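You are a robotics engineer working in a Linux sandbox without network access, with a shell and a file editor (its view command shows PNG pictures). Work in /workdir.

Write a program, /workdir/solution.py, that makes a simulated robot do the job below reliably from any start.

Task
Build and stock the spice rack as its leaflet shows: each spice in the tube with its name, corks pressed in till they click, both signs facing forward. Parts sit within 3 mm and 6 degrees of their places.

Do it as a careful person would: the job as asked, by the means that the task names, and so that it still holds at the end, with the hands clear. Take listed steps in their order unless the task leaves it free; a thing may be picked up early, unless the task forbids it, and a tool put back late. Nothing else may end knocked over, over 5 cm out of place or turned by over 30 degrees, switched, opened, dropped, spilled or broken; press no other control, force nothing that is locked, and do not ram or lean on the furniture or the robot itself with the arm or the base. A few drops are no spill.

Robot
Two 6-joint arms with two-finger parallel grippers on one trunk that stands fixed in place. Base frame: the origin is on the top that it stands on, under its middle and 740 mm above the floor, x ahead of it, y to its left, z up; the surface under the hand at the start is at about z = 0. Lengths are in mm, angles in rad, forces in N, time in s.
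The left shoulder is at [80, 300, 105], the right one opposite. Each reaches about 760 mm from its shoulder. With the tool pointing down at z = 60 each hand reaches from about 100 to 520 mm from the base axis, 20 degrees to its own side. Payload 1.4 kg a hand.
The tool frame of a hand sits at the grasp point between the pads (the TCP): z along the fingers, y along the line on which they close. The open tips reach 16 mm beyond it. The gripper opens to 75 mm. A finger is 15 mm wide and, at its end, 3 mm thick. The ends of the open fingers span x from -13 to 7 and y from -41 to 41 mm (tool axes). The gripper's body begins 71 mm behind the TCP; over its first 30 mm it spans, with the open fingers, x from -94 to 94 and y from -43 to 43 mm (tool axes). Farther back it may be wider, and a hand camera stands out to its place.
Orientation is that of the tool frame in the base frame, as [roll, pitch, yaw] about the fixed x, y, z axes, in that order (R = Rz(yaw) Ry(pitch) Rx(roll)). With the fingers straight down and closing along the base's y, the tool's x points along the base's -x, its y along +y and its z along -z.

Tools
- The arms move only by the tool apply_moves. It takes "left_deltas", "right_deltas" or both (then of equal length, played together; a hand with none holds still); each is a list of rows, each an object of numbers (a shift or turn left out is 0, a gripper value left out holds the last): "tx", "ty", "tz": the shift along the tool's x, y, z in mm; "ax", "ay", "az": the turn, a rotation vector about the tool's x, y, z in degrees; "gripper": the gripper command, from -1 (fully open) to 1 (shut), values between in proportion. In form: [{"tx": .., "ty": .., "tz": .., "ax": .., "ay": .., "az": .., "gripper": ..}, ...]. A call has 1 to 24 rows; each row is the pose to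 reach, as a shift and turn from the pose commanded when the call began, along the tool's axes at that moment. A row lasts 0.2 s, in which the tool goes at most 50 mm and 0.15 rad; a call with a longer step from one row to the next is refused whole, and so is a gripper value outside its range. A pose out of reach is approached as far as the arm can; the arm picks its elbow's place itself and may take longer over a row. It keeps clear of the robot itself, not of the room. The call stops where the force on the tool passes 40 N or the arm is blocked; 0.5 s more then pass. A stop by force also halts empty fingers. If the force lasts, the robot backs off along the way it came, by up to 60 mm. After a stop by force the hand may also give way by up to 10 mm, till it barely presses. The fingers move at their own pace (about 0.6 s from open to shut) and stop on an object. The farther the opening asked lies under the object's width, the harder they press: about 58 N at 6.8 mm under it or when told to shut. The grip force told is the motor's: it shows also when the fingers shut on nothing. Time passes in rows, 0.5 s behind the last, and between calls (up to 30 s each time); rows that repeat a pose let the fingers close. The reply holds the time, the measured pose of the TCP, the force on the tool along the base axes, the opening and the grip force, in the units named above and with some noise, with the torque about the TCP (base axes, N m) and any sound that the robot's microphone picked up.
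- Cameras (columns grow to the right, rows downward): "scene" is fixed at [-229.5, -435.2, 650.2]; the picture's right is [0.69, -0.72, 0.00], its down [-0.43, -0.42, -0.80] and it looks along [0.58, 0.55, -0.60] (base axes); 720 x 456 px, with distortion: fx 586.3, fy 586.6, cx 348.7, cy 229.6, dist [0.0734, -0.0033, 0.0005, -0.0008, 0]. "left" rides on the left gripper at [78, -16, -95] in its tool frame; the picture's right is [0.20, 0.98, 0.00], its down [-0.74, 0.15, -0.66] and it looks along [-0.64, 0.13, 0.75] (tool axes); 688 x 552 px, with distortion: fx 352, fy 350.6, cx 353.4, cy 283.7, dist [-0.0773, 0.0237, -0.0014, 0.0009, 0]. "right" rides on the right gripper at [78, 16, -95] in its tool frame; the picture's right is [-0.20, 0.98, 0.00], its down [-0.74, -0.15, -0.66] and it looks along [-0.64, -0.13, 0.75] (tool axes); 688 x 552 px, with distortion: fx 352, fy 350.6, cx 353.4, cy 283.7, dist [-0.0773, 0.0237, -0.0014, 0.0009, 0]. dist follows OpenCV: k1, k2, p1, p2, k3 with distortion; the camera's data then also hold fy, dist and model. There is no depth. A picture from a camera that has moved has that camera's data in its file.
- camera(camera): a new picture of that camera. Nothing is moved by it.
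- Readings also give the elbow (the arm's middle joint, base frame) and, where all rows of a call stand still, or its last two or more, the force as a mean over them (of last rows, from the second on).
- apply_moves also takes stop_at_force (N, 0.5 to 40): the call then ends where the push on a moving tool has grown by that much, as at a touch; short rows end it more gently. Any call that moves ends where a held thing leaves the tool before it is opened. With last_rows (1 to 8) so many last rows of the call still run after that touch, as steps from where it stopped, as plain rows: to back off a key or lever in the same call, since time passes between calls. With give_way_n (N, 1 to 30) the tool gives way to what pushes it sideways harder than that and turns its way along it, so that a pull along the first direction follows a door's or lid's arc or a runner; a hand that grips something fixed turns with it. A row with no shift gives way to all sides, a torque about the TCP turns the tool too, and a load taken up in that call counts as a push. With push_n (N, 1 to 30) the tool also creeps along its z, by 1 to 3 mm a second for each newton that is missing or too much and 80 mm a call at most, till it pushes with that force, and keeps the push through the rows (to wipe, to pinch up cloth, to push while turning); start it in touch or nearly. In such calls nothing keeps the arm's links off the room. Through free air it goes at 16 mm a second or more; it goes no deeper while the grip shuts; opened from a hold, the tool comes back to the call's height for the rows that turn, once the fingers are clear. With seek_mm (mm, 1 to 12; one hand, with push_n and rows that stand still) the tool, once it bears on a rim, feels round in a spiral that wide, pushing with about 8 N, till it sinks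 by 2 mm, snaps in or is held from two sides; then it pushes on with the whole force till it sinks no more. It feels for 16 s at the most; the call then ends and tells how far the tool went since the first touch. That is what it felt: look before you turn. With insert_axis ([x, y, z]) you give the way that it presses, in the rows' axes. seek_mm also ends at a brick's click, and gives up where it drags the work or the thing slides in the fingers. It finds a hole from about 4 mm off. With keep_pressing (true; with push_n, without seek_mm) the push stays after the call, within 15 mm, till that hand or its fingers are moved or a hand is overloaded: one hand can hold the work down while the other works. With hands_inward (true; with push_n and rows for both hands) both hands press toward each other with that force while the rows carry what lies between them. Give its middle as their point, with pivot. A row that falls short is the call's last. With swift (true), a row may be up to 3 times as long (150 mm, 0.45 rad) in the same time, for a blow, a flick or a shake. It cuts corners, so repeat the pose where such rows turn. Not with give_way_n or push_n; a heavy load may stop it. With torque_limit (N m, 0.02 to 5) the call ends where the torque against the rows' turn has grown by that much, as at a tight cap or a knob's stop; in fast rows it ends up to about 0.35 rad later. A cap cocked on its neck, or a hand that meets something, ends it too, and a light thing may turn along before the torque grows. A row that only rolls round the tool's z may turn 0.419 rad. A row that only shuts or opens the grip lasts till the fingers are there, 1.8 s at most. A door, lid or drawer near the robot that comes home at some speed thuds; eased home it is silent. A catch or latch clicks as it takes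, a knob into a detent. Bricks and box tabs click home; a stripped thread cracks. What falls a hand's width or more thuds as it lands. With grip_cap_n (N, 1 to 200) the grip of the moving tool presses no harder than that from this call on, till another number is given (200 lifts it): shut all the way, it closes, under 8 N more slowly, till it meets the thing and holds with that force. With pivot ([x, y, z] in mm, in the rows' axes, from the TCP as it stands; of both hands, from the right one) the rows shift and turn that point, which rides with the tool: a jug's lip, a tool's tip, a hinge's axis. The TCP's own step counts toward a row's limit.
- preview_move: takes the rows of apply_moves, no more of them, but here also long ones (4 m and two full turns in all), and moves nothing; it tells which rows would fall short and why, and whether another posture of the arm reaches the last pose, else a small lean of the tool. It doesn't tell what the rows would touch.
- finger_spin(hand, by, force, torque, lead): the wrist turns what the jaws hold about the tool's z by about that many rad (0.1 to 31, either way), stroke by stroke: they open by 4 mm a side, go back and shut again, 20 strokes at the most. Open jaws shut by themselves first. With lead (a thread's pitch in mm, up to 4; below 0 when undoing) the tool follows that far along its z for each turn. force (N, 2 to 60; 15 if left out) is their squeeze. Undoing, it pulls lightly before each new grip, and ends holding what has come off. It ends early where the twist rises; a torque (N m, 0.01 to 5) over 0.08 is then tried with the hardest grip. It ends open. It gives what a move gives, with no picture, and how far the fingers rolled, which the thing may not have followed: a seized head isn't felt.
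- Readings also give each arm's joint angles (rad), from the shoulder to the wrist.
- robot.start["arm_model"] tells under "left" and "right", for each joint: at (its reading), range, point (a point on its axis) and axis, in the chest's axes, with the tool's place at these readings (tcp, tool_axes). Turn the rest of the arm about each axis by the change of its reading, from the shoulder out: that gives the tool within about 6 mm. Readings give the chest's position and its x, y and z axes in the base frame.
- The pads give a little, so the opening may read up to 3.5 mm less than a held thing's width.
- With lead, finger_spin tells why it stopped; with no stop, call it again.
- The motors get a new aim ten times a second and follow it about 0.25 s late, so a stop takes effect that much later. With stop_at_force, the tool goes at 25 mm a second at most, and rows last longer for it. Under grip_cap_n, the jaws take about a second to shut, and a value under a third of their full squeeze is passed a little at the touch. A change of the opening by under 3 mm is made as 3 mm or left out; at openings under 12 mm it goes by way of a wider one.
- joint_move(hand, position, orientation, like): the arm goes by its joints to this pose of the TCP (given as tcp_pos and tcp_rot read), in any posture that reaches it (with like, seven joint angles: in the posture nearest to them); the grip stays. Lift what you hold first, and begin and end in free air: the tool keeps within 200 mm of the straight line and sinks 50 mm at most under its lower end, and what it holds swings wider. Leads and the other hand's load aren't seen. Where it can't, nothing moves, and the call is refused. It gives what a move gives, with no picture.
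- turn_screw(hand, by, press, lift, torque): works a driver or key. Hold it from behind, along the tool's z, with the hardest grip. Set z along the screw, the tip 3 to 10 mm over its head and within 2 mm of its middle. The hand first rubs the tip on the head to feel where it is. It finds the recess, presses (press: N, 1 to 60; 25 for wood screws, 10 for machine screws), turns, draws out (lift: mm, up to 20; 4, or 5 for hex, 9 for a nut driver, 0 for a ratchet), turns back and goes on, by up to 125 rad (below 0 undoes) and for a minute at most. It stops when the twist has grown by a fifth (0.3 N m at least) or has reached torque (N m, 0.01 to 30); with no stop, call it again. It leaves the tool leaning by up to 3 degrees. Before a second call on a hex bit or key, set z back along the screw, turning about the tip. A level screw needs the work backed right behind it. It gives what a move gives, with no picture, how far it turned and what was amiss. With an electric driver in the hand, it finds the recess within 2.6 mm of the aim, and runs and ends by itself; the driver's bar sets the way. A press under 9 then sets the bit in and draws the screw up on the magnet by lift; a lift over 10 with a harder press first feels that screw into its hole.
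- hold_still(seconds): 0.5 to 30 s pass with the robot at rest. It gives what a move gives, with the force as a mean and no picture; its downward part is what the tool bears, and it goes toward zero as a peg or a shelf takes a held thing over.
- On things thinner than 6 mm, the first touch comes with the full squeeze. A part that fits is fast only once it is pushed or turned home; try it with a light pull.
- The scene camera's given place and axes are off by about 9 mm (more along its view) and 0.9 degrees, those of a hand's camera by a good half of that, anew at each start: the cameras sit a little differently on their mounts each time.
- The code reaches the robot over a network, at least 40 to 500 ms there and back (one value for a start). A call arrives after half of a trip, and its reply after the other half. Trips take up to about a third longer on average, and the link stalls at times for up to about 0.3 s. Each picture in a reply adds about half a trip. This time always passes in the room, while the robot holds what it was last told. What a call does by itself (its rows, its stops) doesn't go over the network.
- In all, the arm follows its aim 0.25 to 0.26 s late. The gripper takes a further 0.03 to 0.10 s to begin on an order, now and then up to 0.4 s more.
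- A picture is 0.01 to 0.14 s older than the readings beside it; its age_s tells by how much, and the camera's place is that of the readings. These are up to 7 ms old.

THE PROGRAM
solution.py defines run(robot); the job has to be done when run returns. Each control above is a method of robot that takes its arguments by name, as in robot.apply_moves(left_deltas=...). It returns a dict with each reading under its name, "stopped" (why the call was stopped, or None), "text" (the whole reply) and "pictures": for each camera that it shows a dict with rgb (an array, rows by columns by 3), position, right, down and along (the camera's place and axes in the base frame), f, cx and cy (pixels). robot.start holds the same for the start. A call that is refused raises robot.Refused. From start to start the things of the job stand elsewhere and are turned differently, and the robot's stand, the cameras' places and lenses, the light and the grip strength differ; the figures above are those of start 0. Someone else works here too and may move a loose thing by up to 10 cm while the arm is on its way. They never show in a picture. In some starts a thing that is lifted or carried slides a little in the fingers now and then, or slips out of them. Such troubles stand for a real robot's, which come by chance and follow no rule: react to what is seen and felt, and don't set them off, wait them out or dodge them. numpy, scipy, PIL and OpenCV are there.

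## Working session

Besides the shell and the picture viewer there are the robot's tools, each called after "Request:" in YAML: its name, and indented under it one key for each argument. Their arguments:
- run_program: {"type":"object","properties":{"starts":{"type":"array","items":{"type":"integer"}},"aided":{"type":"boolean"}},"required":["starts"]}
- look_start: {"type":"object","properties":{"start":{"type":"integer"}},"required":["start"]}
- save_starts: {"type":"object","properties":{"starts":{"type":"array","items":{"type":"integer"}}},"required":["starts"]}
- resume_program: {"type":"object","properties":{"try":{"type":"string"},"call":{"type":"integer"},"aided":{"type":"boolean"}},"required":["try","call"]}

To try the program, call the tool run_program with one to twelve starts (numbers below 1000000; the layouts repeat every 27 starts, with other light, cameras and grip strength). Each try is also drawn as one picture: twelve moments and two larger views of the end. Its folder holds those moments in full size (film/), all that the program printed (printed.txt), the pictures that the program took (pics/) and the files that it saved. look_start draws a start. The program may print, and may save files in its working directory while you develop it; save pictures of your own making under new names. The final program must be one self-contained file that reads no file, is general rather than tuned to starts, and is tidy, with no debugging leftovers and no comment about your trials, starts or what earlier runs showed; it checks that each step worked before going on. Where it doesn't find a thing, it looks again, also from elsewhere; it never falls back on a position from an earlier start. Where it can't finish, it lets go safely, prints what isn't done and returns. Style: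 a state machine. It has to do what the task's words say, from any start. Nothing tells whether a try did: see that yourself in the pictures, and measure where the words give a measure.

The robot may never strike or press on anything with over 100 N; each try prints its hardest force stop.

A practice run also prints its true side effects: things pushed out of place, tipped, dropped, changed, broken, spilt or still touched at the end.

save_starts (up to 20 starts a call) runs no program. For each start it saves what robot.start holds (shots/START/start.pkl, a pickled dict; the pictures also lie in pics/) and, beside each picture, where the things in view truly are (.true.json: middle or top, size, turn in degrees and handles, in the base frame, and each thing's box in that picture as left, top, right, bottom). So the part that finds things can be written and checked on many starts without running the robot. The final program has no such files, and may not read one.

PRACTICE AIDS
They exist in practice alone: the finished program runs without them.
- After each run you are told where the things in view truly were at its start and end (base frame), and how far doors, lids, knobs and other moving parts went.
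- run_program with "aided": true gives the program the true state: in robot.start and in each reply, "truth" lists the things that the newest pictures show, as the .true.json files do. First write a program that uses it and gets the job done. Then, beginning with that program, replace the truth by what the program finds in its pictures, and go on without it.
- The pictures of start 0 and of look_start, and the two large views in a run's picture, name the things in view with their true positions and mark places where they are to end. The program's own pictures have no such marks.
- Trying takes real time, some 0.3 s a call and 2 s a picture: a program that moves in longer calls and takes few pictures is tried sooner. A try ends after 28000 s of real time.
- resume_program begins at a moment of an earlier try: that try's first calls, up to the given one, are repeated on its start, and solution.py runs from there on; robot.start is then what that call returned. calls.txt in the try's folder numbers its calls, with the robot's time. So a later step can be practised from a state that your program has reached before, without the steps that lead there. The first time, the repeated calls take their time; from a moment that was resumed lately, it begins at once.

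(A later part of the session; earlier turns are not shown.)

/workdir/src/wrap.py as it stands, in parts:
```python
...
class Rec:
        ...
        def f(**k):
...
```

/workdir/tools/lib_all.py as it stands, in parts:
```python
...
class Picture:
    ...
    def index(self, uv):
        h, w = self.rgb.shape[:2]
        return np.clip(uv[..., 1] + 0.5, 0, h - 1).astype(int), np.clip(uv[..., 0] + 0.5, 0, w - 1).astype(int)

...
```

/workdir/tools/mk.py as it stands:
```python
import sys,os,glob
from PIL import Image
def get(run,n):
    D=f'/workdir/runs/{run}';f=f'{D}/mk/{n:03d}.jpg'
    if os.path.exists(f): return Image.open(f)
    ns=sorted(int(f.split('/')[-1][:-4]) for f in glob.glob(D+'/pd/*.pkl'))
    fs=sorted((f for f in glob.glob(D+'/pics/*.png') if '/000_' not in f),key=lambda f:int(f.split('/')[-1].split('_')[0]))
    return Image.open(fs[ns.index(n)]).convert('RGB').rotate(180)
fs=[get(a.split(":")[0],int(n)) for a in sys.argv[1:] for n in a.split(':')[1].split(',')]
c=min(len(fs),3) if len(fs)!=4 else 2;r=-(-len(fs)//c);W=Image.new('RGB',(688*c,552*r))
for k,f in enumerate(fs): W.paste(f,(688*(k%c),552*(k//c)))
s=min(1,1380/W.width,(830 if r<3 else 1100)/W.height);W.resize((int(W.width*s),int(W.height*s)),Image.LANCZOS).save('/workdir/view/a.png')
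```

View /workdir/view/a.png

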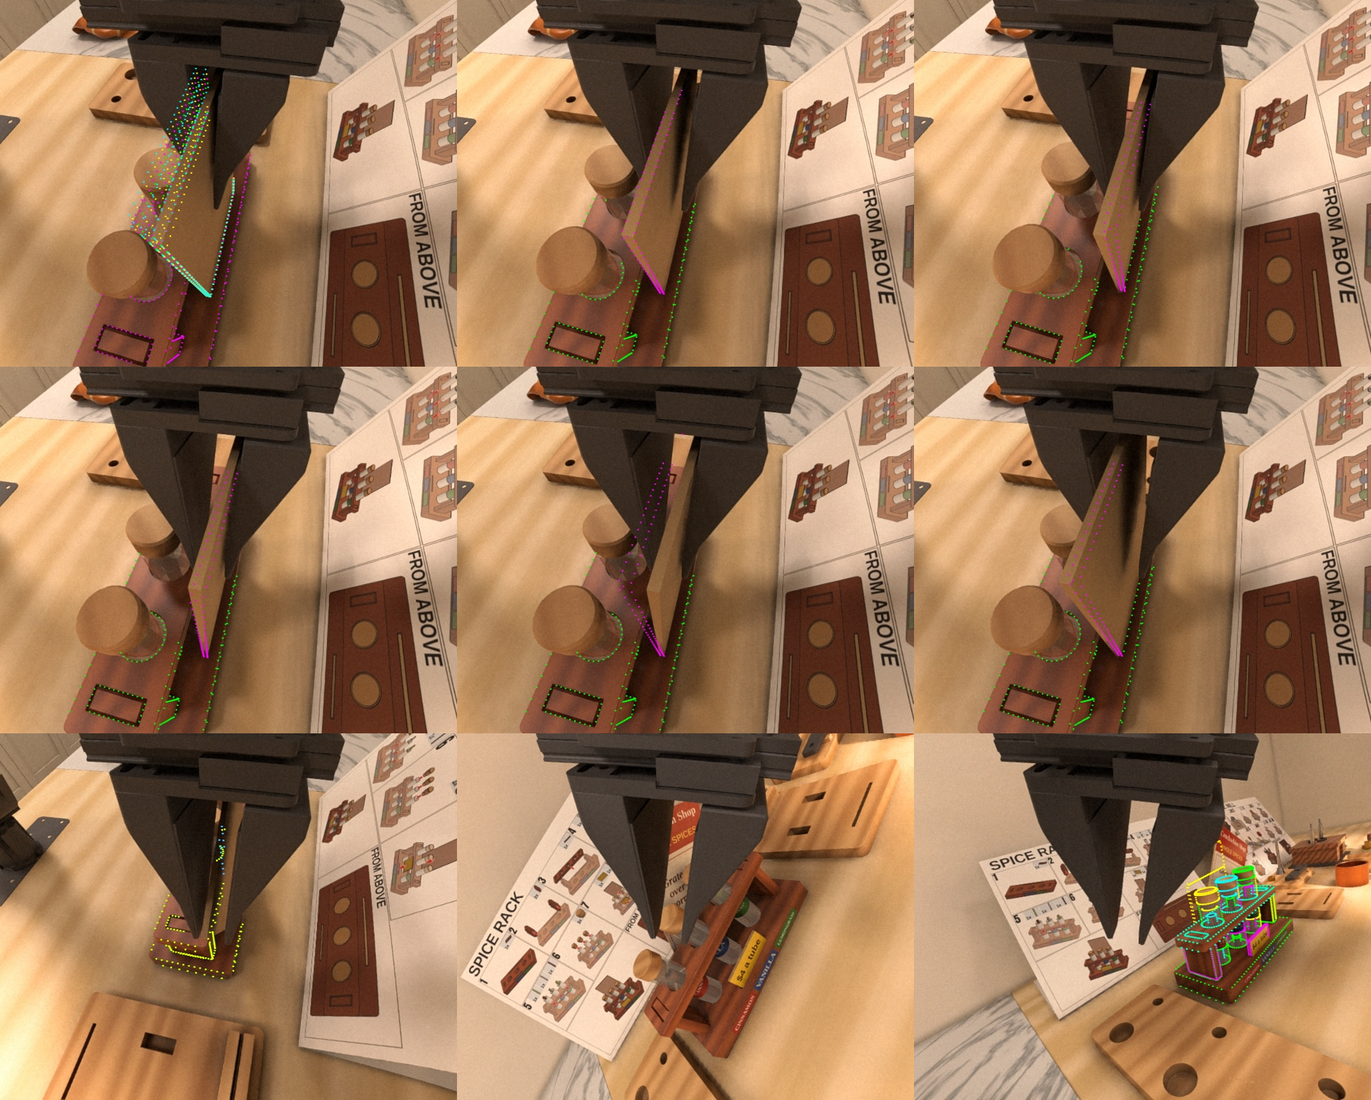

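```bash
cd /workdir && cat > tools/zoom.py <<'E'
import sys,os,glob
from PIL import Image
def raw(run,n):
    D=f'/workdir/runs/{run}'
    ns=sorted(int(f.split('/')[-1][:-4]) for f in glob.glob(D+'/pd/*.pkl'))
    fs=sorted((f for f in glob.glob(D+'/pics/*.png') if '/000_' not in f),key=lambda f:int(f.split('/')[-1].split('_')[0]))
    return Image.open(fs[ns.index(n)]).convert('RGB').rotate(180)
run,ns=sys.argv[1].split(':');box=tuple(map(int,sys.argv[2].split(',')));k=float(sys.argv[3])
ims=[raw(run,int(n)).crop(box) for n in ns.split(',')];ims=[i.resize((int(i.width*k),int(i.height*k)),Image.LANCZOS).point(lambda v:255*(v/255)**.7) for i in ims]
W=Image.new('RGB',(sum(i.width for i in ims),ims[0].height))
for j,i in enumerate(ims): W.paste(i,(j*i.width,0))
W.save('/workdir/view/a.png')
E
python tools/zoom.py 032_start176:587,595,603,606 200,20,400,480 1.7; sed -n 140,215p lib/80_plan.py; cat lib/20_hand.py
```

```text
    def best_cant(self, most):
        """The greatest cant up to so much, either way, that the arm has room for."""
        def merit(cant):
            ends = [self.arm.calibration.angles(replace(self, cant=cant).tool(height)) for height in (5, self.rise)]
            return -math.inf if any(q is None for q in ends) else abs(cant) + min(*map(elbow_room, ends), 3 * DEG)

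        return max(most * np.array([1, -1, 0.6, -0.6, 0.3, -0.3]), key=merit)

    def allowed(self, other_parked):
        """Whether the robot agrees to those of its poses that lie near its own body."""
        poses = (self.tool(), self.tool(self.rise), self.outside())
        postures = [Posture(self.arm, self.arm.angles(T), self.grip.opening) for T in poses]
        return all(self.arm.can_reach(p.q, other_parked) for p in postures if p.berth < 50 or p.near_body())

    def rate(self, opening, things):
        """Chooses the empty hand's way and sets the cost."""
        tool = self.tool()
        lift = stroke_cost(self.arm, tool, self.tool(self.rise), self.grip.width, things) + abs(self.lean) / (4 * DEG)
        for n, way in enumerate(self.grip.exits):
            back = tool[:3, :3] @ way
            if self.cost > lift + 0.5 * n and back[2] > -5:
                cost = max(lift, stroke_cost(self.arm, tool, shifted(tool, back), opening, things)) + 0.2 * n
                if cost < self.cost:
                    self.cost, self.back = cost, back


class Site:
    """A pose at which a part is taken or, given a rise, left. It knows the best hold for each arm and grip."""

    def __init__(self, part, T, things, rise=None):
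        self.T, self.things = T, things
        self.placing = rise is not None
        self.rise = rise if self.placing else self.way_out(part.shape)
        self.poses, self.leans = part.kind.alike(T), part.kind.leans
        self.holds = {}

    def way_out(self, shape):
        """How far a part has to be lifted to be free of what is around it."""
        heights = range(20, 130, 6)
        return next((h for h in heights if clearance(apply(self.T, shape.cloud) + h * Z, self.things) > 6), heights[0])

    def usable(self, pairs):
        return pairs

    def hold(self, arm, grip):
        if (arm, grip) not in self.holds:
            holds = [Hold(arm, grip, T, self.rise, lean) for T in self.poses for lean in self.leans]
            for hold in holds:
                hold.rate(grip.width + 2 * RELEASE_PLAY if self.placing else grip.opening, self.things)
            self.holds[arm, grip] = min(holds, key=lambda hold: hold.cost)
        return self.holds[arm, grip]


class InHand:
    """Stands in for the site of a part that is held already."""

    def __init__(self, hold):
        self.held = replace(hold, cost=0.0)

    def usable(self, pairs):
        """The present arm and grip, if they belong with these."""
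        arm, grip = self.held.arm, self.held.grip
        belongs = any(other is arm and alike.tool[:3, 1] @ grip.tool[:3, 1] > 0.5 for other, alike in pairs)
        return [(arm, grip)] if belongs else []

    def hold(self, *_):
        return self.held


@dataclass
class Leg:
    """One trip of a part in one grip. A part that is only slid along the table goes through the poses of a way."""
    pick: Hold
    place: Hold
    cost: float
    way: list = None

# ---------------------------------------------------------------------------------------------
# The shape of a hand, in tool axes
# ---------------------------------------------------------------------------------------------

OPEN = 75.0


def prism(near, far, step=9.0):
    """Points all over a piece that runs between two rectangles, each given as (z, x0, x1, y0, y1)."""
    near, far = np.array(near, float), np.array(far, float)
    rings = []
    for z, x0, x1, y0, y1 in np.linspace(near, far, math.ceil(abs(far[0] - near[0]) / step) + 1):
        p = grid(*(np.linspace(a, b, math.ceil((b - a) / step) + 1) for a, b in ((x0, x1), (y0, y1))), [z])
        rings.append(p[np.isin(p[:, 0], (x0, x1)) | np.isin(p[:, 1], (y0, y1)) | (z == near[0])])
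    return np.vstack(rings)


FINGER_PIECES = (prism((16, -8, 5.5, 0, 3), (-12, -31, 5.5, 0, 7.7), 7),
                 prism((-12, -31, 5.5, 0, 7.7), (-38, -55, 5.5, 0, 18.6), 13),
                 prism((-38, -55, 5.5, 0, 18.6), (-72, -94, 5.5, 0, 30), 18))
PALM_PIECES = (prism((-68, -94, 6, -48, 48), (-104, -94, 6, -48, 48), 18),
               prism((-104, -75, -13, -31, 31), (-170, -75, -13, -31, 31), 22))
CAMERA_PIECES = (prism((-78, 62, 100, -38, 8), (-125, 62, 112, -38, 8), 18),
                 prism((-105, 0, 62, -25, 5), (-130, 0, 62, -25, 5), 22))
PALM_SECTION = grid(np.linspace(-94, 100, 40), [0], [-67])
FINGER_LINES = {"tip": ((5.06, 3.0, 14.8), (5.27, 6.9, -7.9)), "flank": ((5.32, 9.0, -15.3), (5.39, 22.5, -47.7)),
                "back": ((-13.2, -0.2, 7.5), (-50.5, 2.3, -33.4)), "end": ((3.9, 0.9, 16.0), (4.3, 2.1, 16.0))}


def finger_points(points, gap, side):
    return (np.asarray(points) + [0, gap / 2, 0]) * [1, side, 1]


def fingers(gap):
    return [finger_points(piece, gap, side) for piece in FINGER_PIECES for side in (-1, 1)]


@functools.cache
def hand_cloud(hand, gap):
    return np.vstack(fingers(gap) + list(PALM_PIECES) + [piece * [1, SIDE[hand], 1] for piece in CAMERA_PIECES])


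def distance_from_rod(points, a, b):
    share = np.clip((points - a) @ (b - a) / ((b - a) @ (b - a)), 0, 1)
    return norm(points - a - share[:, None] * (b - a))


def berth(hand, q, gap, load=None):
    """About how much nearer a hand and its load may come to the arm's own foot and upper link, or to the post."""
    frames = links(hand, q)
    foot, start, elbow = (frame[:3, 3] for frame in frames[:3])
    rods = ((foot + (0, -72, -89), foot + (0, 72, -89), 44), (foot - 40 * Z, start, 45), (start, elbow, 34), (ORIGIN, 55 * Z, 52))
    points = apply(frames[-1], np.vstack([(78, -16 * SIDE[hand], -95), *fingers(gap), *([] if load is None else [load])]))
    camera_radius = 20 * (np.arange(len(points)) == 0)
    return min((distance_from_rod(points, a, b) - camera_radius).min() - radius for a, b, radius in rods)


def finger_outline(hand, gap):
    """Samples of those edges of the fingers that their own camera sees against the background."""
    samples = []
    for side in (-1, 1):
        for name, (a, b) in FINGER_LINES.items():
            if name == "back" and gap < (60 if side * SIDE[hand] < 0 else 30):
                continue
            samples.append(line(finger_points(a, gap, side), finger_points(b, gap, side), 2.0))
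    return np.vstack(samples)
```

View /workdir/view/a.png

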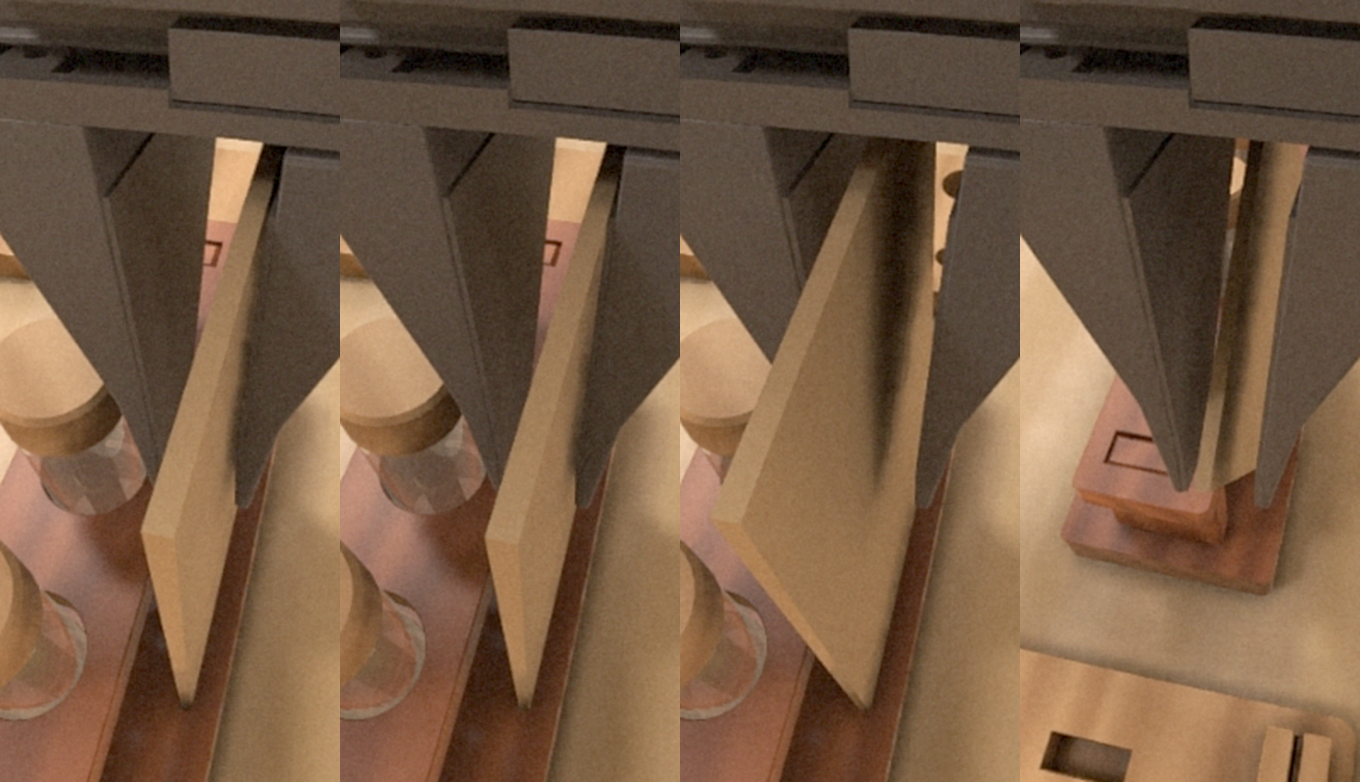

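```bash
cd /workdir && python tools/mk.py 032_start171:201,205,217,237; grep -E "follow lag|plan|STOP|short" runs/032_start171/trace.txt | sed -n 1,40p; sed -n '203,209p' runs/032_start171/calls.txt | cut -c1-400
```

```text
   plan left upright l27(1.4,0.3) cpu61
   plan right upright l27(0.4,0.2) cpu64
   plan top rail l7(5.9,0.6) cpu72
   follow lag [-0.   1.3 -1.7  0.7  0.   0.1]
   follow lag [-0.5  0.8 -2.   1.6  0.2 -0.2]
   follow lag [-0.6  1.  -1.9  1.4 -0.  -0.5]
   follow lag [-0.2  1.2 -2.7  1.8 -0.1 -0.1]
   plan red tube l20(0.4,3.0) cpu78
   follow lag [-1.9  0.  -2.1  2.3 -0.6 -1.7]
   follow lag [-1.9  0.2 -1.8  2.1 -0.7 -2. ]
   follow lag [-2.3 -0.2 -1.9  2.7 -0.8 -2.3]
   follow lag [-1.8 -0.3 -1.4  2.  -0.6 -1.7]
   follow lag [-1.2  0.6 -2.9  1.6 -0.8 -0.8]
   follow lag [-1.   0.7 -2.1  1.3 -0.8 -0.6]
   plan red tube l20(0.0,3.0) cpu80
   follow lag [-1.2  0.9 -2.7  2.  -1.  -0.9]
   follow lag [-1.1  0.9 -2.5  1.7 -0.7 -0.7]
   plan red tube l20(0.0,3.0) cpu80
   follow lag [-1.5  0.9 -2.6  1.7 -1.  -1. ]
   follow lag [-1.   0.8 -2.4  1.5 -0.7 -0.7]
   plan red tube l20(0.0,3.0) cpu81
   follow lag [-0.9  0.9 -2.7  2.  -0.4 -0.3]
   follow lag [-0.7  1.  -2.7  2.  -0.4 -0.4]
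   plan red tube l20(0.0,3.2) cpu82
   follow lag [-0.9  0.9 -3.1  2.1 -0.8 -0.9]
   follow lag [-1.   0.7 -2.1  1.3 -0.5 -0.6]
   plan red tube l20(0.0,3.2) cpu83
   follow lag [-1.   1.4 -3.1  2.5 -0.5 -0.8]
   follow lag [-1.   0.9 -2.5  1.8 -0.7 -0.9]
   follow lag [-1.   0.7 -2.2  1.8 -0.6 -0.9]
   plan red tube l21(0.0,3.3) cpu84
   follow lag [-1.1  0.5 -2.4  1.2 -0.7 -0.8]
   follow lag [-1.1  0.5 -1.9  0.9 -0.6 -1. ]
   plan red tube l20(0.0,3.4) cpu85
   follow lag [-0.6  0.5 -2.4  1.4 -0.4 -0.6]
   follow lag [-1.   0.8 -2.3  1.6 -0.4 -0.8]
   follow lag [-1.   1.1 -2.7  1.9 -0.5 -0.7]
   follow lag [-1.2  1.  -2.6  1.9 -0.6 -0.9]
   follow lag [-1.   0.9 -2.2  1.7 -0.5 -0.9]
   follow lag [-0.9  1.  -2.6  1.7 -0.6 -0.5]
203 590.2 s apply_moves
204 595.7 s apply_moves
205 595.8 s camera
206 601.6 s apply_moves
207 607.0 s apply_moves
208 612.5 s apply_moves
209 613.3 s apply_moves
```

View /workdir/view/a.png

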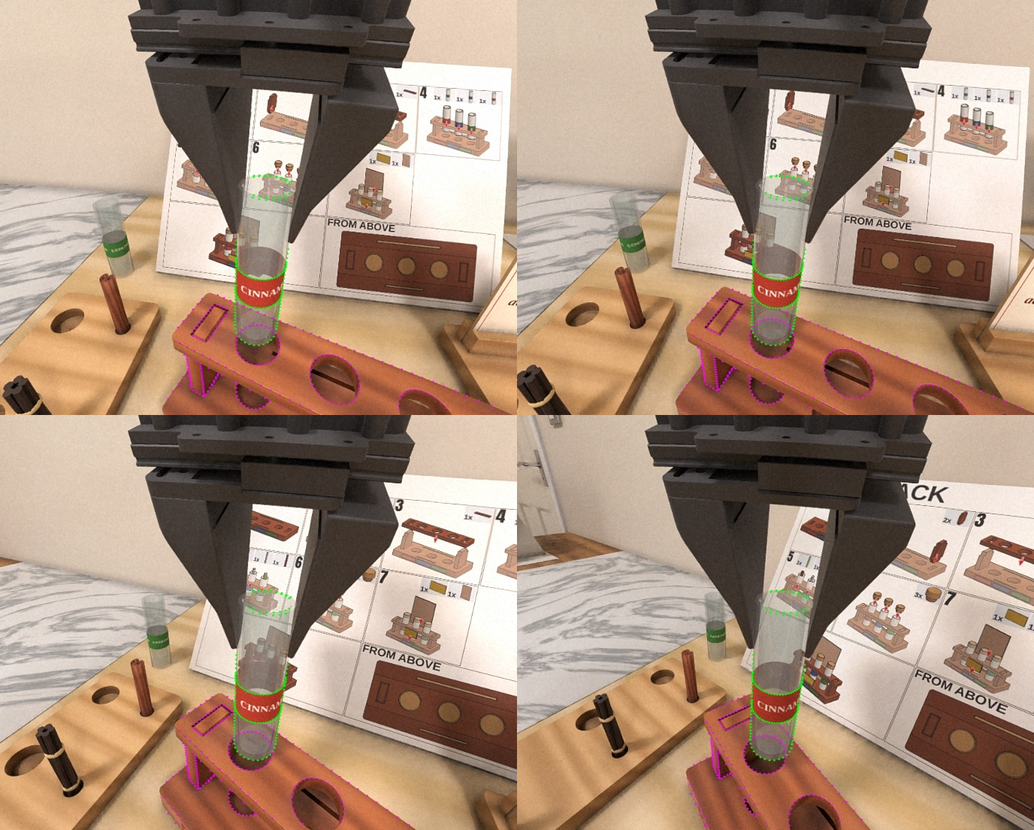

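```bash
cd /workdir && sed -n '/^REACH.*top rail/,/^AIM.*red tube/p' runs/032_start171/trace.txt | grep -v -E "^    [a-z_:]+.* sup"; for r in runs/03[012]_*; do echo -n "${r#runs/}:$(grep -c 'follow lag' $r/trace.txt 2>/dev/null) "; done
```

```text
REACH #134 t350 r475 top rail [172.7 273.6   1.6]
   pic 137
GRASP #137 t364 r478 top rail
   pic 143
   gap 47.3
   follow lag [-0.   1.3 -1.7  0.7  0.   0.1]
   pic 150
CARRY #150 t405 r490 top rail
   follow lag [-0.5  0.8 -2.   1.6  0.2 -0.2]
AIM #151 t409 r493 top rail 0
   pic 152
   pic 156
   sink 6.0 False [ 2.4 -1.1 12.7 -0.4 -0.5  0.1] [0. 0.]
   follow lag [-0.6  1.  -1.9  1.4 -0.  -0.5]
AIM #161 t450 r512 top rail 1
   pic 162
   pic 166
   sink 6.0 True [ 1.  -0.2  7.8 -0.3 -0.3  0.1] [-1.2 -0.5]
   sink -2 True [ 1.5  0.6  2.  -0.  -0.2  0.1] [-1.2 -0.5]
   pic 175
   pressed [ 0.4 -1.   0.7 -0.6  0.3  0.3]
RELEASE #175 t511 r542 top rail
   follow lag [-0.2  1.2 -2.7  1.8 -0.1 -0.1]
CHECK #177 t515 r543 top rail
   pic 178
   plan red tube l20(0.4,3.0) cpu78
REACH #181 t515 r549 red tube [141.7 441.1   1. ]
   follow lag [-1.9  0.  -2.1  2.3 -0.6 -1.7]
   pic 185
GRASP #185 t530 r554 red tube
   follow lag [-1.9  0.2 -1.8  2.1 -0.7 -2. ]
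   follow lag [-2.3 -0.2 -1.9  2.7 -0.8 -2.3]
   pic 191
   gap 26.6
   follow lag [-1.8 -0.3 -1.4  2.  -0.6 -1.7]
   pic 198
CARRY #198 t570 r566 red tube
   follow lag [-1.2  0.6 -2.9  1.6 -0.8 -0.8]
AIM #200 t578 r571 red tube 0
030_start125:0 030_start127:7 030_start128:1 030_start130:0 030_start132:0 030_start134:1 030_start135:1 030_start136:1 030_start138:1 030_start141:0 030_start148:0 030_start149:0 031_start137:1 031_start139:0 031_start140:0 031_start142:0 031_start143:1 031_start145:0 031_start146:1 031_start147:0 031_start150:1 031_start153:0 031_start154:1 031_start181:2 032_start162:2 032_start163:0 032_start165:6 032_start168:0 032_start171:43 032_start175:0 032_start176:0 032_start179:1 032_start183:2 032_start185:0 032_start187:0 
```

```bash
cd /workdir && sed -n '/^REACH.*top rail/,$p' runs/032_start165/trace.txt | grep -v -E "follow lag" | head -150 | cut -c1-220
```

```text
REACH #160 t500 r528 top rail [225.9 360.1   0.2]
   pic 163
    spot         sup 0.86 n 187 [-0.9 -0.3  1.8  0.5  0.1  0.3] w2.5
GRASP #163 t509 r532 top rail
   pic 168
    spot         sup 0.80 n 187 [ 0.1 -0.6  0.1  0.   0.2 -0.2] w1.5
   gap 47.0
   pic 173
    look_at_grip sup 0.80 n 172 [-0.8  0.2  0.3 -0.1 -0.  -0.1] w2.5
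CARRY #173 t538 r541 top rail
   STOPPED 174 stopped in row 5 (left hand): the held thing left the tool; the commanded pose is now the measured one
  TROUBLE the left arm didn't get through: stopped in row 5 (left hand): the held thing left the tool; the commanded pose is now the measured one
RECOVER #174 t541 r542 top rail
   gap 0.0
SEARCH #177 t545 r543 top rail
   sightings top rail 56@256,375,0(-42,-72)
   plan top rail l7(1.3,0.7) cpu93
REACH #190 t577 r568 top rail [256.5 375.1   1. ]
   pic 193
    spot         sup 0.88 n 187 [-0.2 -1.5  0.9  0.4  0.  -0.5] w2.5
GRASP #193 t590 r572 top rail
   pic 197
    spot         sup 0.82 n 187 [-0.3  0.5 -0.   0.1  0.1  0.2] w1.5
   gap 47.0
   pic 202
    look_at_grip sup 0.82 n 171 [ 0.1  0.2  0.  -0.2  0.1  0.2] w2.5
CARRY #202 t613 r580 top rail
   STOPPED 203 stopped in row 6 (left hand): the held thing left the tool; the commanded pose is now the measured one
  TROUBLE the left arm didn't get through: stopped in row 6 (left hand): the held thing left the tool; the commanded pose is now the measured one
RECOVER #203 t617 r581 top rail
   gap 0.0
SEARCH #206 t621 r582 top rail
   sightings top rail 61@296,335,0(-42,-77)
   plan top rail NONE cpu109
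   plan top rail NONE cpu112
   plan top rail NONE cpu115
   plan top rail NONE cpu118
   plan top rail NONE cpu121
   plan top rail NONE cpu125
SEARCH #221 t663 r633 top rail
   sightings top rail 60@296,336,1(-41,-77)
   plan top rail NONE cpu140
   plan top rail NONE cpu143
   plan top rail NONE cpu146
   plan top rail NONE cpu149
   plan top rail NONE cpu152
   plan top rail NONE cpu155
SEARCH #235 t725 r692 top rail
   sightings top rail 58@294,285,0(-39,-78)
   plan top rail l14(4.0,0.5) cpu165
REACH #249 t798 r723 top rail [294.9 285.5  -0.3]
   pic 252
    spot         sup 0.55 n 116 [-0.4 -1.9  0.6  0.1  0.   0. ] w2.5
  TROUBLE the top rail isn't where it was
RECOVER #252 t809 r726 top rail
SEARCH #252 t809 r726 top rail
   sightings top rail 57@298,393,0(-35,-63)
   plan top rail l6(5.9,0.7) cpu178
REACH #267 t866 r758 top rail [298.8 393.   -0.3]
   pic 272
    spot         sup 0.55 n 183 [ 2.  -5.5  1.1 -0.   0.   0.1] w2.5
  TROUBLE the top rail isn't where it was
RECOVER #272 t885 r764 top rail
SEARCH #272 t885 r764 top rail
   sightings top rail 51@293,283,0(-45,-81)
   plan top rail l21(4.8,0.7) cpu191
REACH #285 t926 r789 top rail [293.4 284.   -0.5]
   pic 288
    spot         sup 0.61 n 196 [-0.6 -1.1  1.   0.2  0.1  0. ] w2.5
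GRASP #288 t940 r794 top rail
   pic 294
    spot         sup 0.61 n 198 [ 0.1  0.5  0.1 -0.1  0.1 -0. ] w1.5
   gap 47.2
   pic 298
    look_at_grip sup 0.76 n 215 [-6.2  0.  -6.3 -0.7 29.1  0.5] w12
CARRY #298 t971 r805 top rail
REPLAN #298 t971 r805 top rail
   plan top rail l50(0.0,2.1) cpu193
CARRY #298 t971 r805 top rail
AIM #299 t975 r806 top rail 0
   pic 300
    look_at_grip sup 0.75 n 215 [-0.1  0.   0.1 -0.2  0.   0.2] w2.5
    locate_holder sup 0.61 n 125 [-1.5  1.2 -1.1  0.   0.3  0.3] w2.5
   pic 304
    look_at_grip sup 0.75 n 215 [-0.1  0.   0.1 -0.   0.   0. ] w2.5
    locate_holder sup 0.70 n  93 [-1.6 -0.2 -0.6  0.1  0.3  0.2] w2.5
   sink 6.0 True [ 0.6  0.1  6.1 -0.  -0.3 -0.1] [0. 0.]
   sink -2 True [ 1.2  0.  -1.5 -0.1 -0.3 -0.1] [0. 0.]
   pic 312
    look_at_grip sup 0.24 n  47 [ 1.1  0.1  0.2  0.  -0.2  0.1] w2.5
    locate_holder sup 0.57 n 115 [-1.4 -2.4 -0.4  0.   0.5  0.2] w2.5
   pressed [ -6.3 -17.2 -34.3  -7.2   1.8   1.3]
RELEASE #312 t1036 r839 top rail
CHECK #314 t1042 r841 top rail
   pic 315
    locate_holder sup 0.29 n 271 [-0.5 -0.1 -0.8  0.   0.2  0.1] w2.5
    judge:top rail sup 0.28 n 219 [ 0.3 -0.4  2.7 -1.1  2.8  0. ] w1
    locate_holder sup 0.29 n 271 [-0.5 -0.1 -0.8  0.   0.2  0.1] w2.5
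    judge:top rail sup 0.28 n 219 [ 0.3 -0.4  2.7 -1.1  2.8  0. ] w1
   plan red tube l21(0.1,3.0) cpu198
REACH #315 t1042 r845 red tube [307.1 672.1   1.7]
   pic 318
    spot         sup 0.67 n 199 [-2.4 -2.3  1.5  0.5  0.5  0. ] w2.5
GRASP #318 t1053 r849 red tube
   pic 323
    spot         sup 0.72 n 201 [-0.7 -0.3  0.4  0.5  0.1  0. ] w1.5
   gap 26.4
   pic 330
    look_at_grip sup 0.82 n 157 [ 0.4  0.2 -0.6 -0.3 -0.4  0.1] w2.5
CARRY #330 t1094 r862 red tube
AIM #331 t1100 r865 red tube 0
   pic 332
    look_at_grip sup 0.80 n 156 [ 0.2 -0.  -0.1 -0.1 -0.1  0. ] w2.5
    locate_holder sup 0.30 n 180 [ 0.2  2.5 -0.1 -0.  -0.  -0.1] w2.5
  TROUBLE the rack isn't where it was
RECOVER #332 t1100 r866 red tube
   gap 26.4
SEARCH #335 t1105 r868 rack base
REPLAN #349 t1142 r899 red tube
   plan red tube l20(0.0,3.2) cpu205
CARRY #349 t1142 r899 red tube
AIM #350 t1152 r904 red tube 0
   pic 351
    look_at_grip sup 0.77 n 162 [ 3.7 -0.   5.7  0.2 -4.5 -0.1] w5
    locate_holder sup 0.30 n 182 [ 1.5  1.4 -0.1 -0.   0.1 -0.1] w2.5
REPLAN #351 t1152 r905 red tube
   plan red tube l15(0.0,1.2) cpu206
CARRY #351 t1152 r905 red tube
AIM #352 t1155 r907 red tube 0
   pic 353
    look_at_grip sup 0.78 n 163 [ 0.  -0.  -0.1 -0.   0.   0. ] w2.5
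    locate_holder sup 0.33 n 185 [ 3.   3.8 -0.2  0.  -0.1 -0.2] w2.5
   pic 355
    look_at_grip sup 0.79 n 162 [-0.1 -0.   0.1  0.   0.  -0. ] w2.5
    locate_holder sup 0.33 n 187 [ 3.1  4.2  0.5 -0.  -0.  -0.1] w2.5
   sink 66.0 False [ 3.4 -1.  72.1 -0.  -0.9 -0.1] [0. 0.]
AIM #360 t1189 r927 red tube 1
   pic 361
    look_at_grip sup 0.81 n 162 [ 0.1  0.  -0.1  0.  -0.1 -0. ] w2.5
    locate_holder sup 0.26 n 180 [-2.9  4.9  0.4 -0.  -0.  -0. ] w2.5
   pic 365
    look_at_grip sup 0.83 n 162 [-0.1 -0.   0.2  0.   0.1 -0. ] w2.5
    locate_holder sup 0.33 n 181 [ 0.   0.5 -0.5 -0.1 -0.1  0. ] w2.5
   sink 66.0 False [ 1.7 -2.  71.9 -0.2 -0.9 -0.1] [-1.3 -0.2]
AIM #368 t1222 r946 red tube 2
   pic 369
    look_at_grip sup 0.80 n 162 [ 0.  0. -0. -0. -0.  0.] w2.5
    locate_holder sup 0.28 n 180 [ 2.5 -1.5 -0.4  0.  -0.  -0. ] w2.5
   pic 371
    look_at_grip sup 0.82 n 162 [ 0.  -0.  -0.1  0.  -0.  -0. ] w2.5
```

```bash
cd /workdir && ls runs/032_start165/pd/*.pkl | sed 's/.*\///;s/.pkl//' | awk '$1>165 && $1<225' | tr '\n' ' '; python tools/mk.py 032_start165:168,173,193,202,252,298; grep -n "top rail\|follow lag" runs/032_start165/trace.txt | head -12; sed -n '/^def route/,$p' lib/80_plan.py
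```

```text
168 173 179 181 183 185 187 190 193 197 202 208 211 214 216 218 221 223 3:   sightings top rail 66@226,362,0(-37,-69)
13:   follow lag [ 0.2 -1.   1.7 -0.7  0.2 -0.4]
14:   follow lag [-0.2 -1.7  2.4 -1.4 -0.2  0. ]
74:   plan top rail l7(1.4,0.7) cpu81
75:REACH #160 t500 r528 top rail [225.9 360.1   0.2]
78:GRASP #163 t509 r532 top rail
84:CARRY #173 t538 r541 top rail
87:RECOVER #174 t541 r542 top rail
89:SEARCH #177 t545 r543 top rail
90:   sightings top rail 56@256,375,0(-42,-72)
91:   plan top rail l7(1.3,0.7) cpu93
92:REACH #190 t577 r568 top rail [256.5 375.1   1. ]
def route(arm, goal, things, load=None):
    """Joint angles to go through, ending at the goal; or None. The way is as high and as roomy as can be had."""
    ends = [Posture(arm, q, arm.gap, load) for q in (arm.q, goal)]
    tight = [end.clearance(things) for end in ends]

    def free(q, room, floor, slope):
        """Near its ends, the way may be as tight as they are."""
        posture = Posture(arm, q, arm.gap, load)
        near = 30
        for end, end_room in zip(ends, tight):
            away = posture.T[:3, 3] - end.T[:3, 3]
            room = min(room, end_room - 2 + 0.15 * norm(away))
            floor = min(floor, end.lowest - 4 + slope * norm(away[:2]))
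            near = min(near, end.berth - 2 + 0.15 * norm(away))
        return posture.lowest >= floor and posture.berth >= near and posture.clearance(things) >= room

    def length(a, b):
        return np.abs(b - a) @ JOINT_LEVER

    def open_between(a, b, *needs):
        n = math.ceil(length(a, b) / 25)
        return all(free(a + (b - a) * k / n, *needs) for k in sorted(range(1, n), key=lambda k: k % 4))

    vias = [*raised(arm, arm.q), *raised(arm, goal), *overhead(arm, arm.q, goal)]
    for needs in ((20, CRUISE, 1.5), (9, CRUISE, 1.5), (20, 115, 0.4), (20, 0, 0), (9, 0, 0), (4, 0, 0)):
        if needs[0] < 9:
            vias += [*scattered(arm, arm.q), *scattered(arm, goal)]
        nodes = [arm.q, goal] + [q for q in vias if q is not None and elbow_room(q) > 2 * DEG and free(q, *needs)]
        queue, done = [(0.0, 0.0, [0])], set()
        for _ in range(500):
            while queue and queue[0][2][-1] in done:
                heapq.heappop(queue)
            if not queue:
                break
            _, cost, way = heapq.heappop(queue)
            here = nodes[way[-1]]
            if len(way) > 1 and not open_between(nodes[way[-2]], here, *needs):
                continue
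            if way[-1] == 1:
                return [nodes[n] for n in way[1:]]
            done.add(way[-1])
            for n, there in enumerate(nodes):
                so_far = cost + length(here, there) + 60
                heapq.heappush(queue, (so_far + 1.3 * length(there, goal) + 60 * (n != 1), so_far, way + [n]))
    return None


@functools.cache
def lookouts(hand):
    """Joint angles from which an arm can look down on the table."""
    tried = np.random.default_rng(0).uniform((-105, 150, 170, 0, -110, -35), (105, 540, 330, 70, 110, 35), (2000, 6))
    found = (inverse(hand, polar_pose(hand, *numbers)) for numbers in tried)
    return [q for q in found if q is not None and elbow_room(q) > 5 * DEG]


def view_worth(picture, points, things=()):
    """How well a picture shows each point, from 0 to 1."""
    near = np.clip(1.8 - norm(points - picture.T[:3, 3]) / 330, 0, 1)
    central = np.clip(3 - 2.7 * np.abs(picture.project(points) / picture.centre - 1).max(-1), 0.3, 1)
    return in_sight(picture, points, things) * near * central


def choose_lookouts(arms, points, weights, things, count, load=None):
    """Arms and joint angles from which the weighted points are best seen, in a handy order."""
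    options = [(arm, q) for arm in arms for q in lookouts(arm.hand)]
    worth = np.array([view_worth(arm.view(q), points) for arm, q in options])
    checked, chosen = set(), []
    while len(chosen) < count and (gain := worth @ weights).max() > 0:
        n = gain.argmax()
        arm, q = options[n]
        if n in checked:
            chosen.append((arm, q))
            weights = weights * (1 - 0.5 * worth[n])
            worth[n] = 0
        else:
            checked.add(n)
            posture = Posture(arm, q, arm.gap, load)
            free = posture.lowest > CRUISE and posture.berth > 50 and posture.clearance(things) >= ROOMY
            worth[n] = view_worth(arm.view(q), points, things) if free else 0
    return sorted(chosen, key=lambda option: (option[0].hand, option[1][0]))
```

View /workdir/view/a.png

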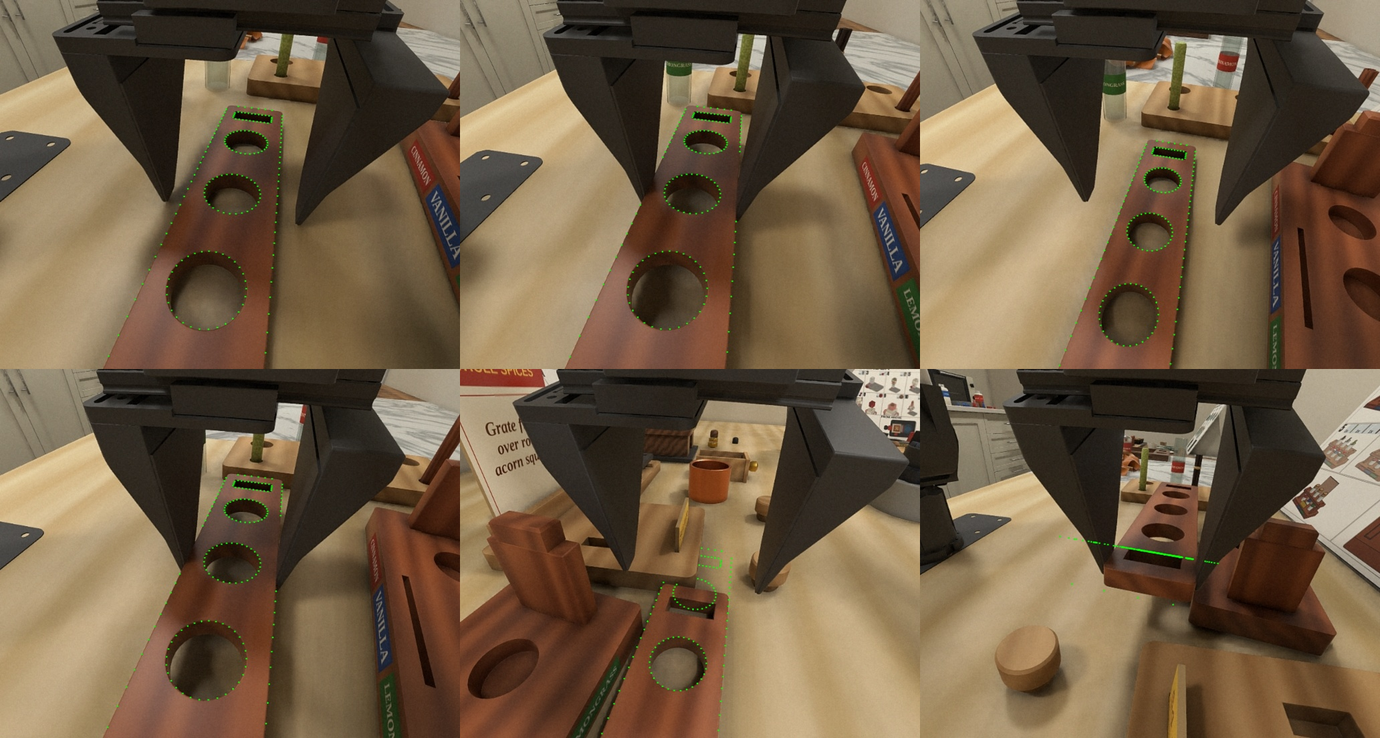

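```bash
cd /workdir && grep -B1 "STOPPED.*left the tool" runs/0*/trace.txt | grep -v "^--" | cut -c1-130; ls -d runs/0{1[4-9],2[0-9],3[0-9]}_* | wc -l; echo; grep -h "look_at_grip.*w\(5\|12\)$" runs/03*/trace.txt | wc -l;  grep "look_at_grip.*w\(5\|12\)$" runs/03*/trace.txt | cut -c6-120
```

```text
runs/014_start46/trace.txt-   follow lag [ 0.1  0.7  0.7  0.1 -3.1  0.5]
runs/014_start46/trace.txt:   STOPPED 170 stopped in row 8 (left hand): the held thing left the tool; the commanded pose is now th
runs/017_start46/trace.txt-CARRY #84 t203 r204 rack base
runs/017_start46/trace.txt:   STOPPED 85 stopped in row 4 (left hand): the held thing left the tool; the commanded pose is now the
runs/030_start127/trace.txt-    look_at_grip sup 0.85 n 254 [ 0.9 -0.3  3.  -2.2 -3.1  0.2] w5
runs/030_start127/trace.txt:   STOPPED 88 stopped in row 7 (left hand): the held thing left the tool; the commanded pose is now th
runs/030_start127/trace.txt-    look_at_grip sup 0.85 n 248 [-0.  0.  0.  0.  0. -0.] w2.5
runs/030_start127/trace.txt:   STOPPED 226 stopped in row 5 (left hand): the held thing left the tool; the commanded pose is now t
runs/032_start165/trace.txt-CARRY #173 t538 r541 top rail
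runs/032_start165/trace.txt:   STOPPED 174 stopped in row 5 (left hand): the held thing left the tool; the commanded pose is now t
runs/032_start165/trace.txt-CARRY #202 t613 r580 top rail
runs/032_start165/trace.txt:   STOPPED 203 stopped in row 6 (left hand): the held thing left the tool; the commanded pose is now t
126

36
030_start125/trace.txt:    look_at_grip sup 0.78 n 158 [ 0.2  0.2  5.4  0.1  0.9 -0. ] w5
030_start125/trace.txt:    look_at_grip sup 0.89 n  75 [ 2.5 -0.1  3.6 -0.   1.8 -0. ] w5
030_start127/trace.txt:    look_at_grip sup 0.85 n 243 [ 1.3  0.   3.5 -0.6  7.   0. ] w5
030_start127/trace.txt:    look_at_grip sup 0.85 n 254 [ 0.9 -0.3  3.  -2.2 -3.1  0.2] w5
030_start127/trace.txt:    look_at_grip sup 0.85 n 247 [ 0.9  0.2  1.4  0.3  5.6 -0.1] w5
030_start127/trace.txt:    look_at_grip sup 0.83 n 247 [ 0.6  0.2  2.4  0.1  5.9 -0. ] w5
030_start127/trace.txt:    look_at_grip sup 0.84 n 246 [ 1.1  0.2  2.4 -0.1  5.3 -0. ] w5
030_start127/trace.txt:    look_at_grip sup 0.84 n  71 [ 0.6  0.1  3.3  0.   1.1 -0.1] w5
030_start127/trace.txt:    look_at_grip sup 0.87 n  44 [-0.   0.   3.2 -0.   8.   0. ] w5
030_start128/trace.txt:    look_at_grip sup 0.75 n  69 [-1.   0.2  4.4  0.2  5.1 -0. ] w12
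030_start128/trace.txt:    look_at_grip sup 0.79 n 157 [ 0.9 -0.2 -2.  -0.1  2.5  0. ] w5
030_start138/trace.txt:    look_at_grip sup 0.87 n  92 [-1.3 -0.4 -0.3  0.   2.8 -0.2] w5
030_start138/trace.txt:    look_at_grip sup 0.63 n  86 [-9.  -0.6  7.1  0.  -1.4 -0.1] w5
030_start138/trace.txt:    look_at_grip sup 0.71 n  94 [-2.5  0.1  0.4 -0.3  3.3 -0.4] w5
030_start138/trace.txt:    look_at_grip sup 0.72 n  84 [-9.7 -0.6  7.4  0.1 -0.5 -0.1] w5
030_start141/trace.txt:    look_at_grip sup 0.85 n  30 [-1.4 -0.1  1.   0.1  2.9 -0. ] w5
030_start141/trace.txt:    look_at_grip sup 0.82 n  76 [ 3.  -0.3  0.2  0.1  3.1 -0.2] w5
030_start149/trace.txt:    look_at_grip sup 0.82 n 137 [ 8.3 -0.4  0.5 -0.4  0.3 -0. ] w5
030_start149/trace.txt:    look_at_grip sup 0.82 n 127 [-9.1  0.1 -1.6  0.  -0.5  0. ] w5
030_start149/trace.txt:    look_at_grip sup 0.81 n  96 [ 0.1 -0.  -0.5 -0.1 -0.   0. ] w5
031_start139/trace.txt:    look_at_grip sup 0.61 n  73 [ 1.4  0.3  3.7  0.1 -1.  -0. ] w5
031_start140/trace.txt:    look_at_grip sup 0.74 n 151 [ 6.4 -0.  14.2 -0.1  0.4  0. ] w5
031_start140/trace.txt:    look_at_grip sup 0.72 n  24 [ -7.7  -0.1 -16.1   0.1   3.3  -0. ] w12
031_start142/trace.txt:    look_at_grip sup 0.76 n  73 [ 1.4 -0.   3.2 -0.1 -0.1 -0.1] w5
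031_start150/trace.txt:    look_at_grip sup 0.73 n  71 [-0.4  0.2  2.   0.1  2.6 -0. ] w5
031_start150/trace.txt:    look_at_grip sup 0.75 n 156 [ 1.4 -0.1  3.8 -0.1 -0.1  0. ] w5
031_start153/trace.txt:    look_at_grip sup 0.82 n 155 [ 2.   0.2 -4.7  0.7 -1.4 -0.3] w5
031_start153/trace.txt:    look_at_grip sup 0.73 n  56 [ 5.8  0.4 -2.7  0.1 -2.  -0. ] w5
031_start154/trace.txt:    look_at_grip sup 0.76 n  41 [ 0.7 -0.3 -2.9  0.2  3.7 -0.1] w12
032_start165/trace.txt:    look_at_grip sup 0.76 n 215 [-6.2  0.  -6.3 -0.7 29.1  0.5] w12
032_start165/trace.txt:    look_at_grip sup 0.77 n 162 [ 3.7 -0.   5.7  0.2 -4.5 -0.1] w5
032_start175/trace.txt:    look_at_grip sup 0.66 n  76 [ 2.6 -0.3 -3.   0.2 -1.7 -0.3] w12
032_start179/trace.txt:    look_at_grip sup 0.67 n  44 [ 0.3 -0.1 -3.   0.2  3.3 -0.1] w5
032_start179/trace.txt:    look_at_grip sup 0.84 n  69 [ 0.5  0.2 -2.7 -0.2  1.9  0.1] w5
032_start185/trace.txt:    look_at_grip sup 0.64 n 174 [  1.7  -0.    1.4  -0.  -11.3   0.3] w5
032_start187/trace.txt:    look_at_grip sup 0.92 n  93 [2.1 0.  3.3 0.  2.  0.1] w5
```

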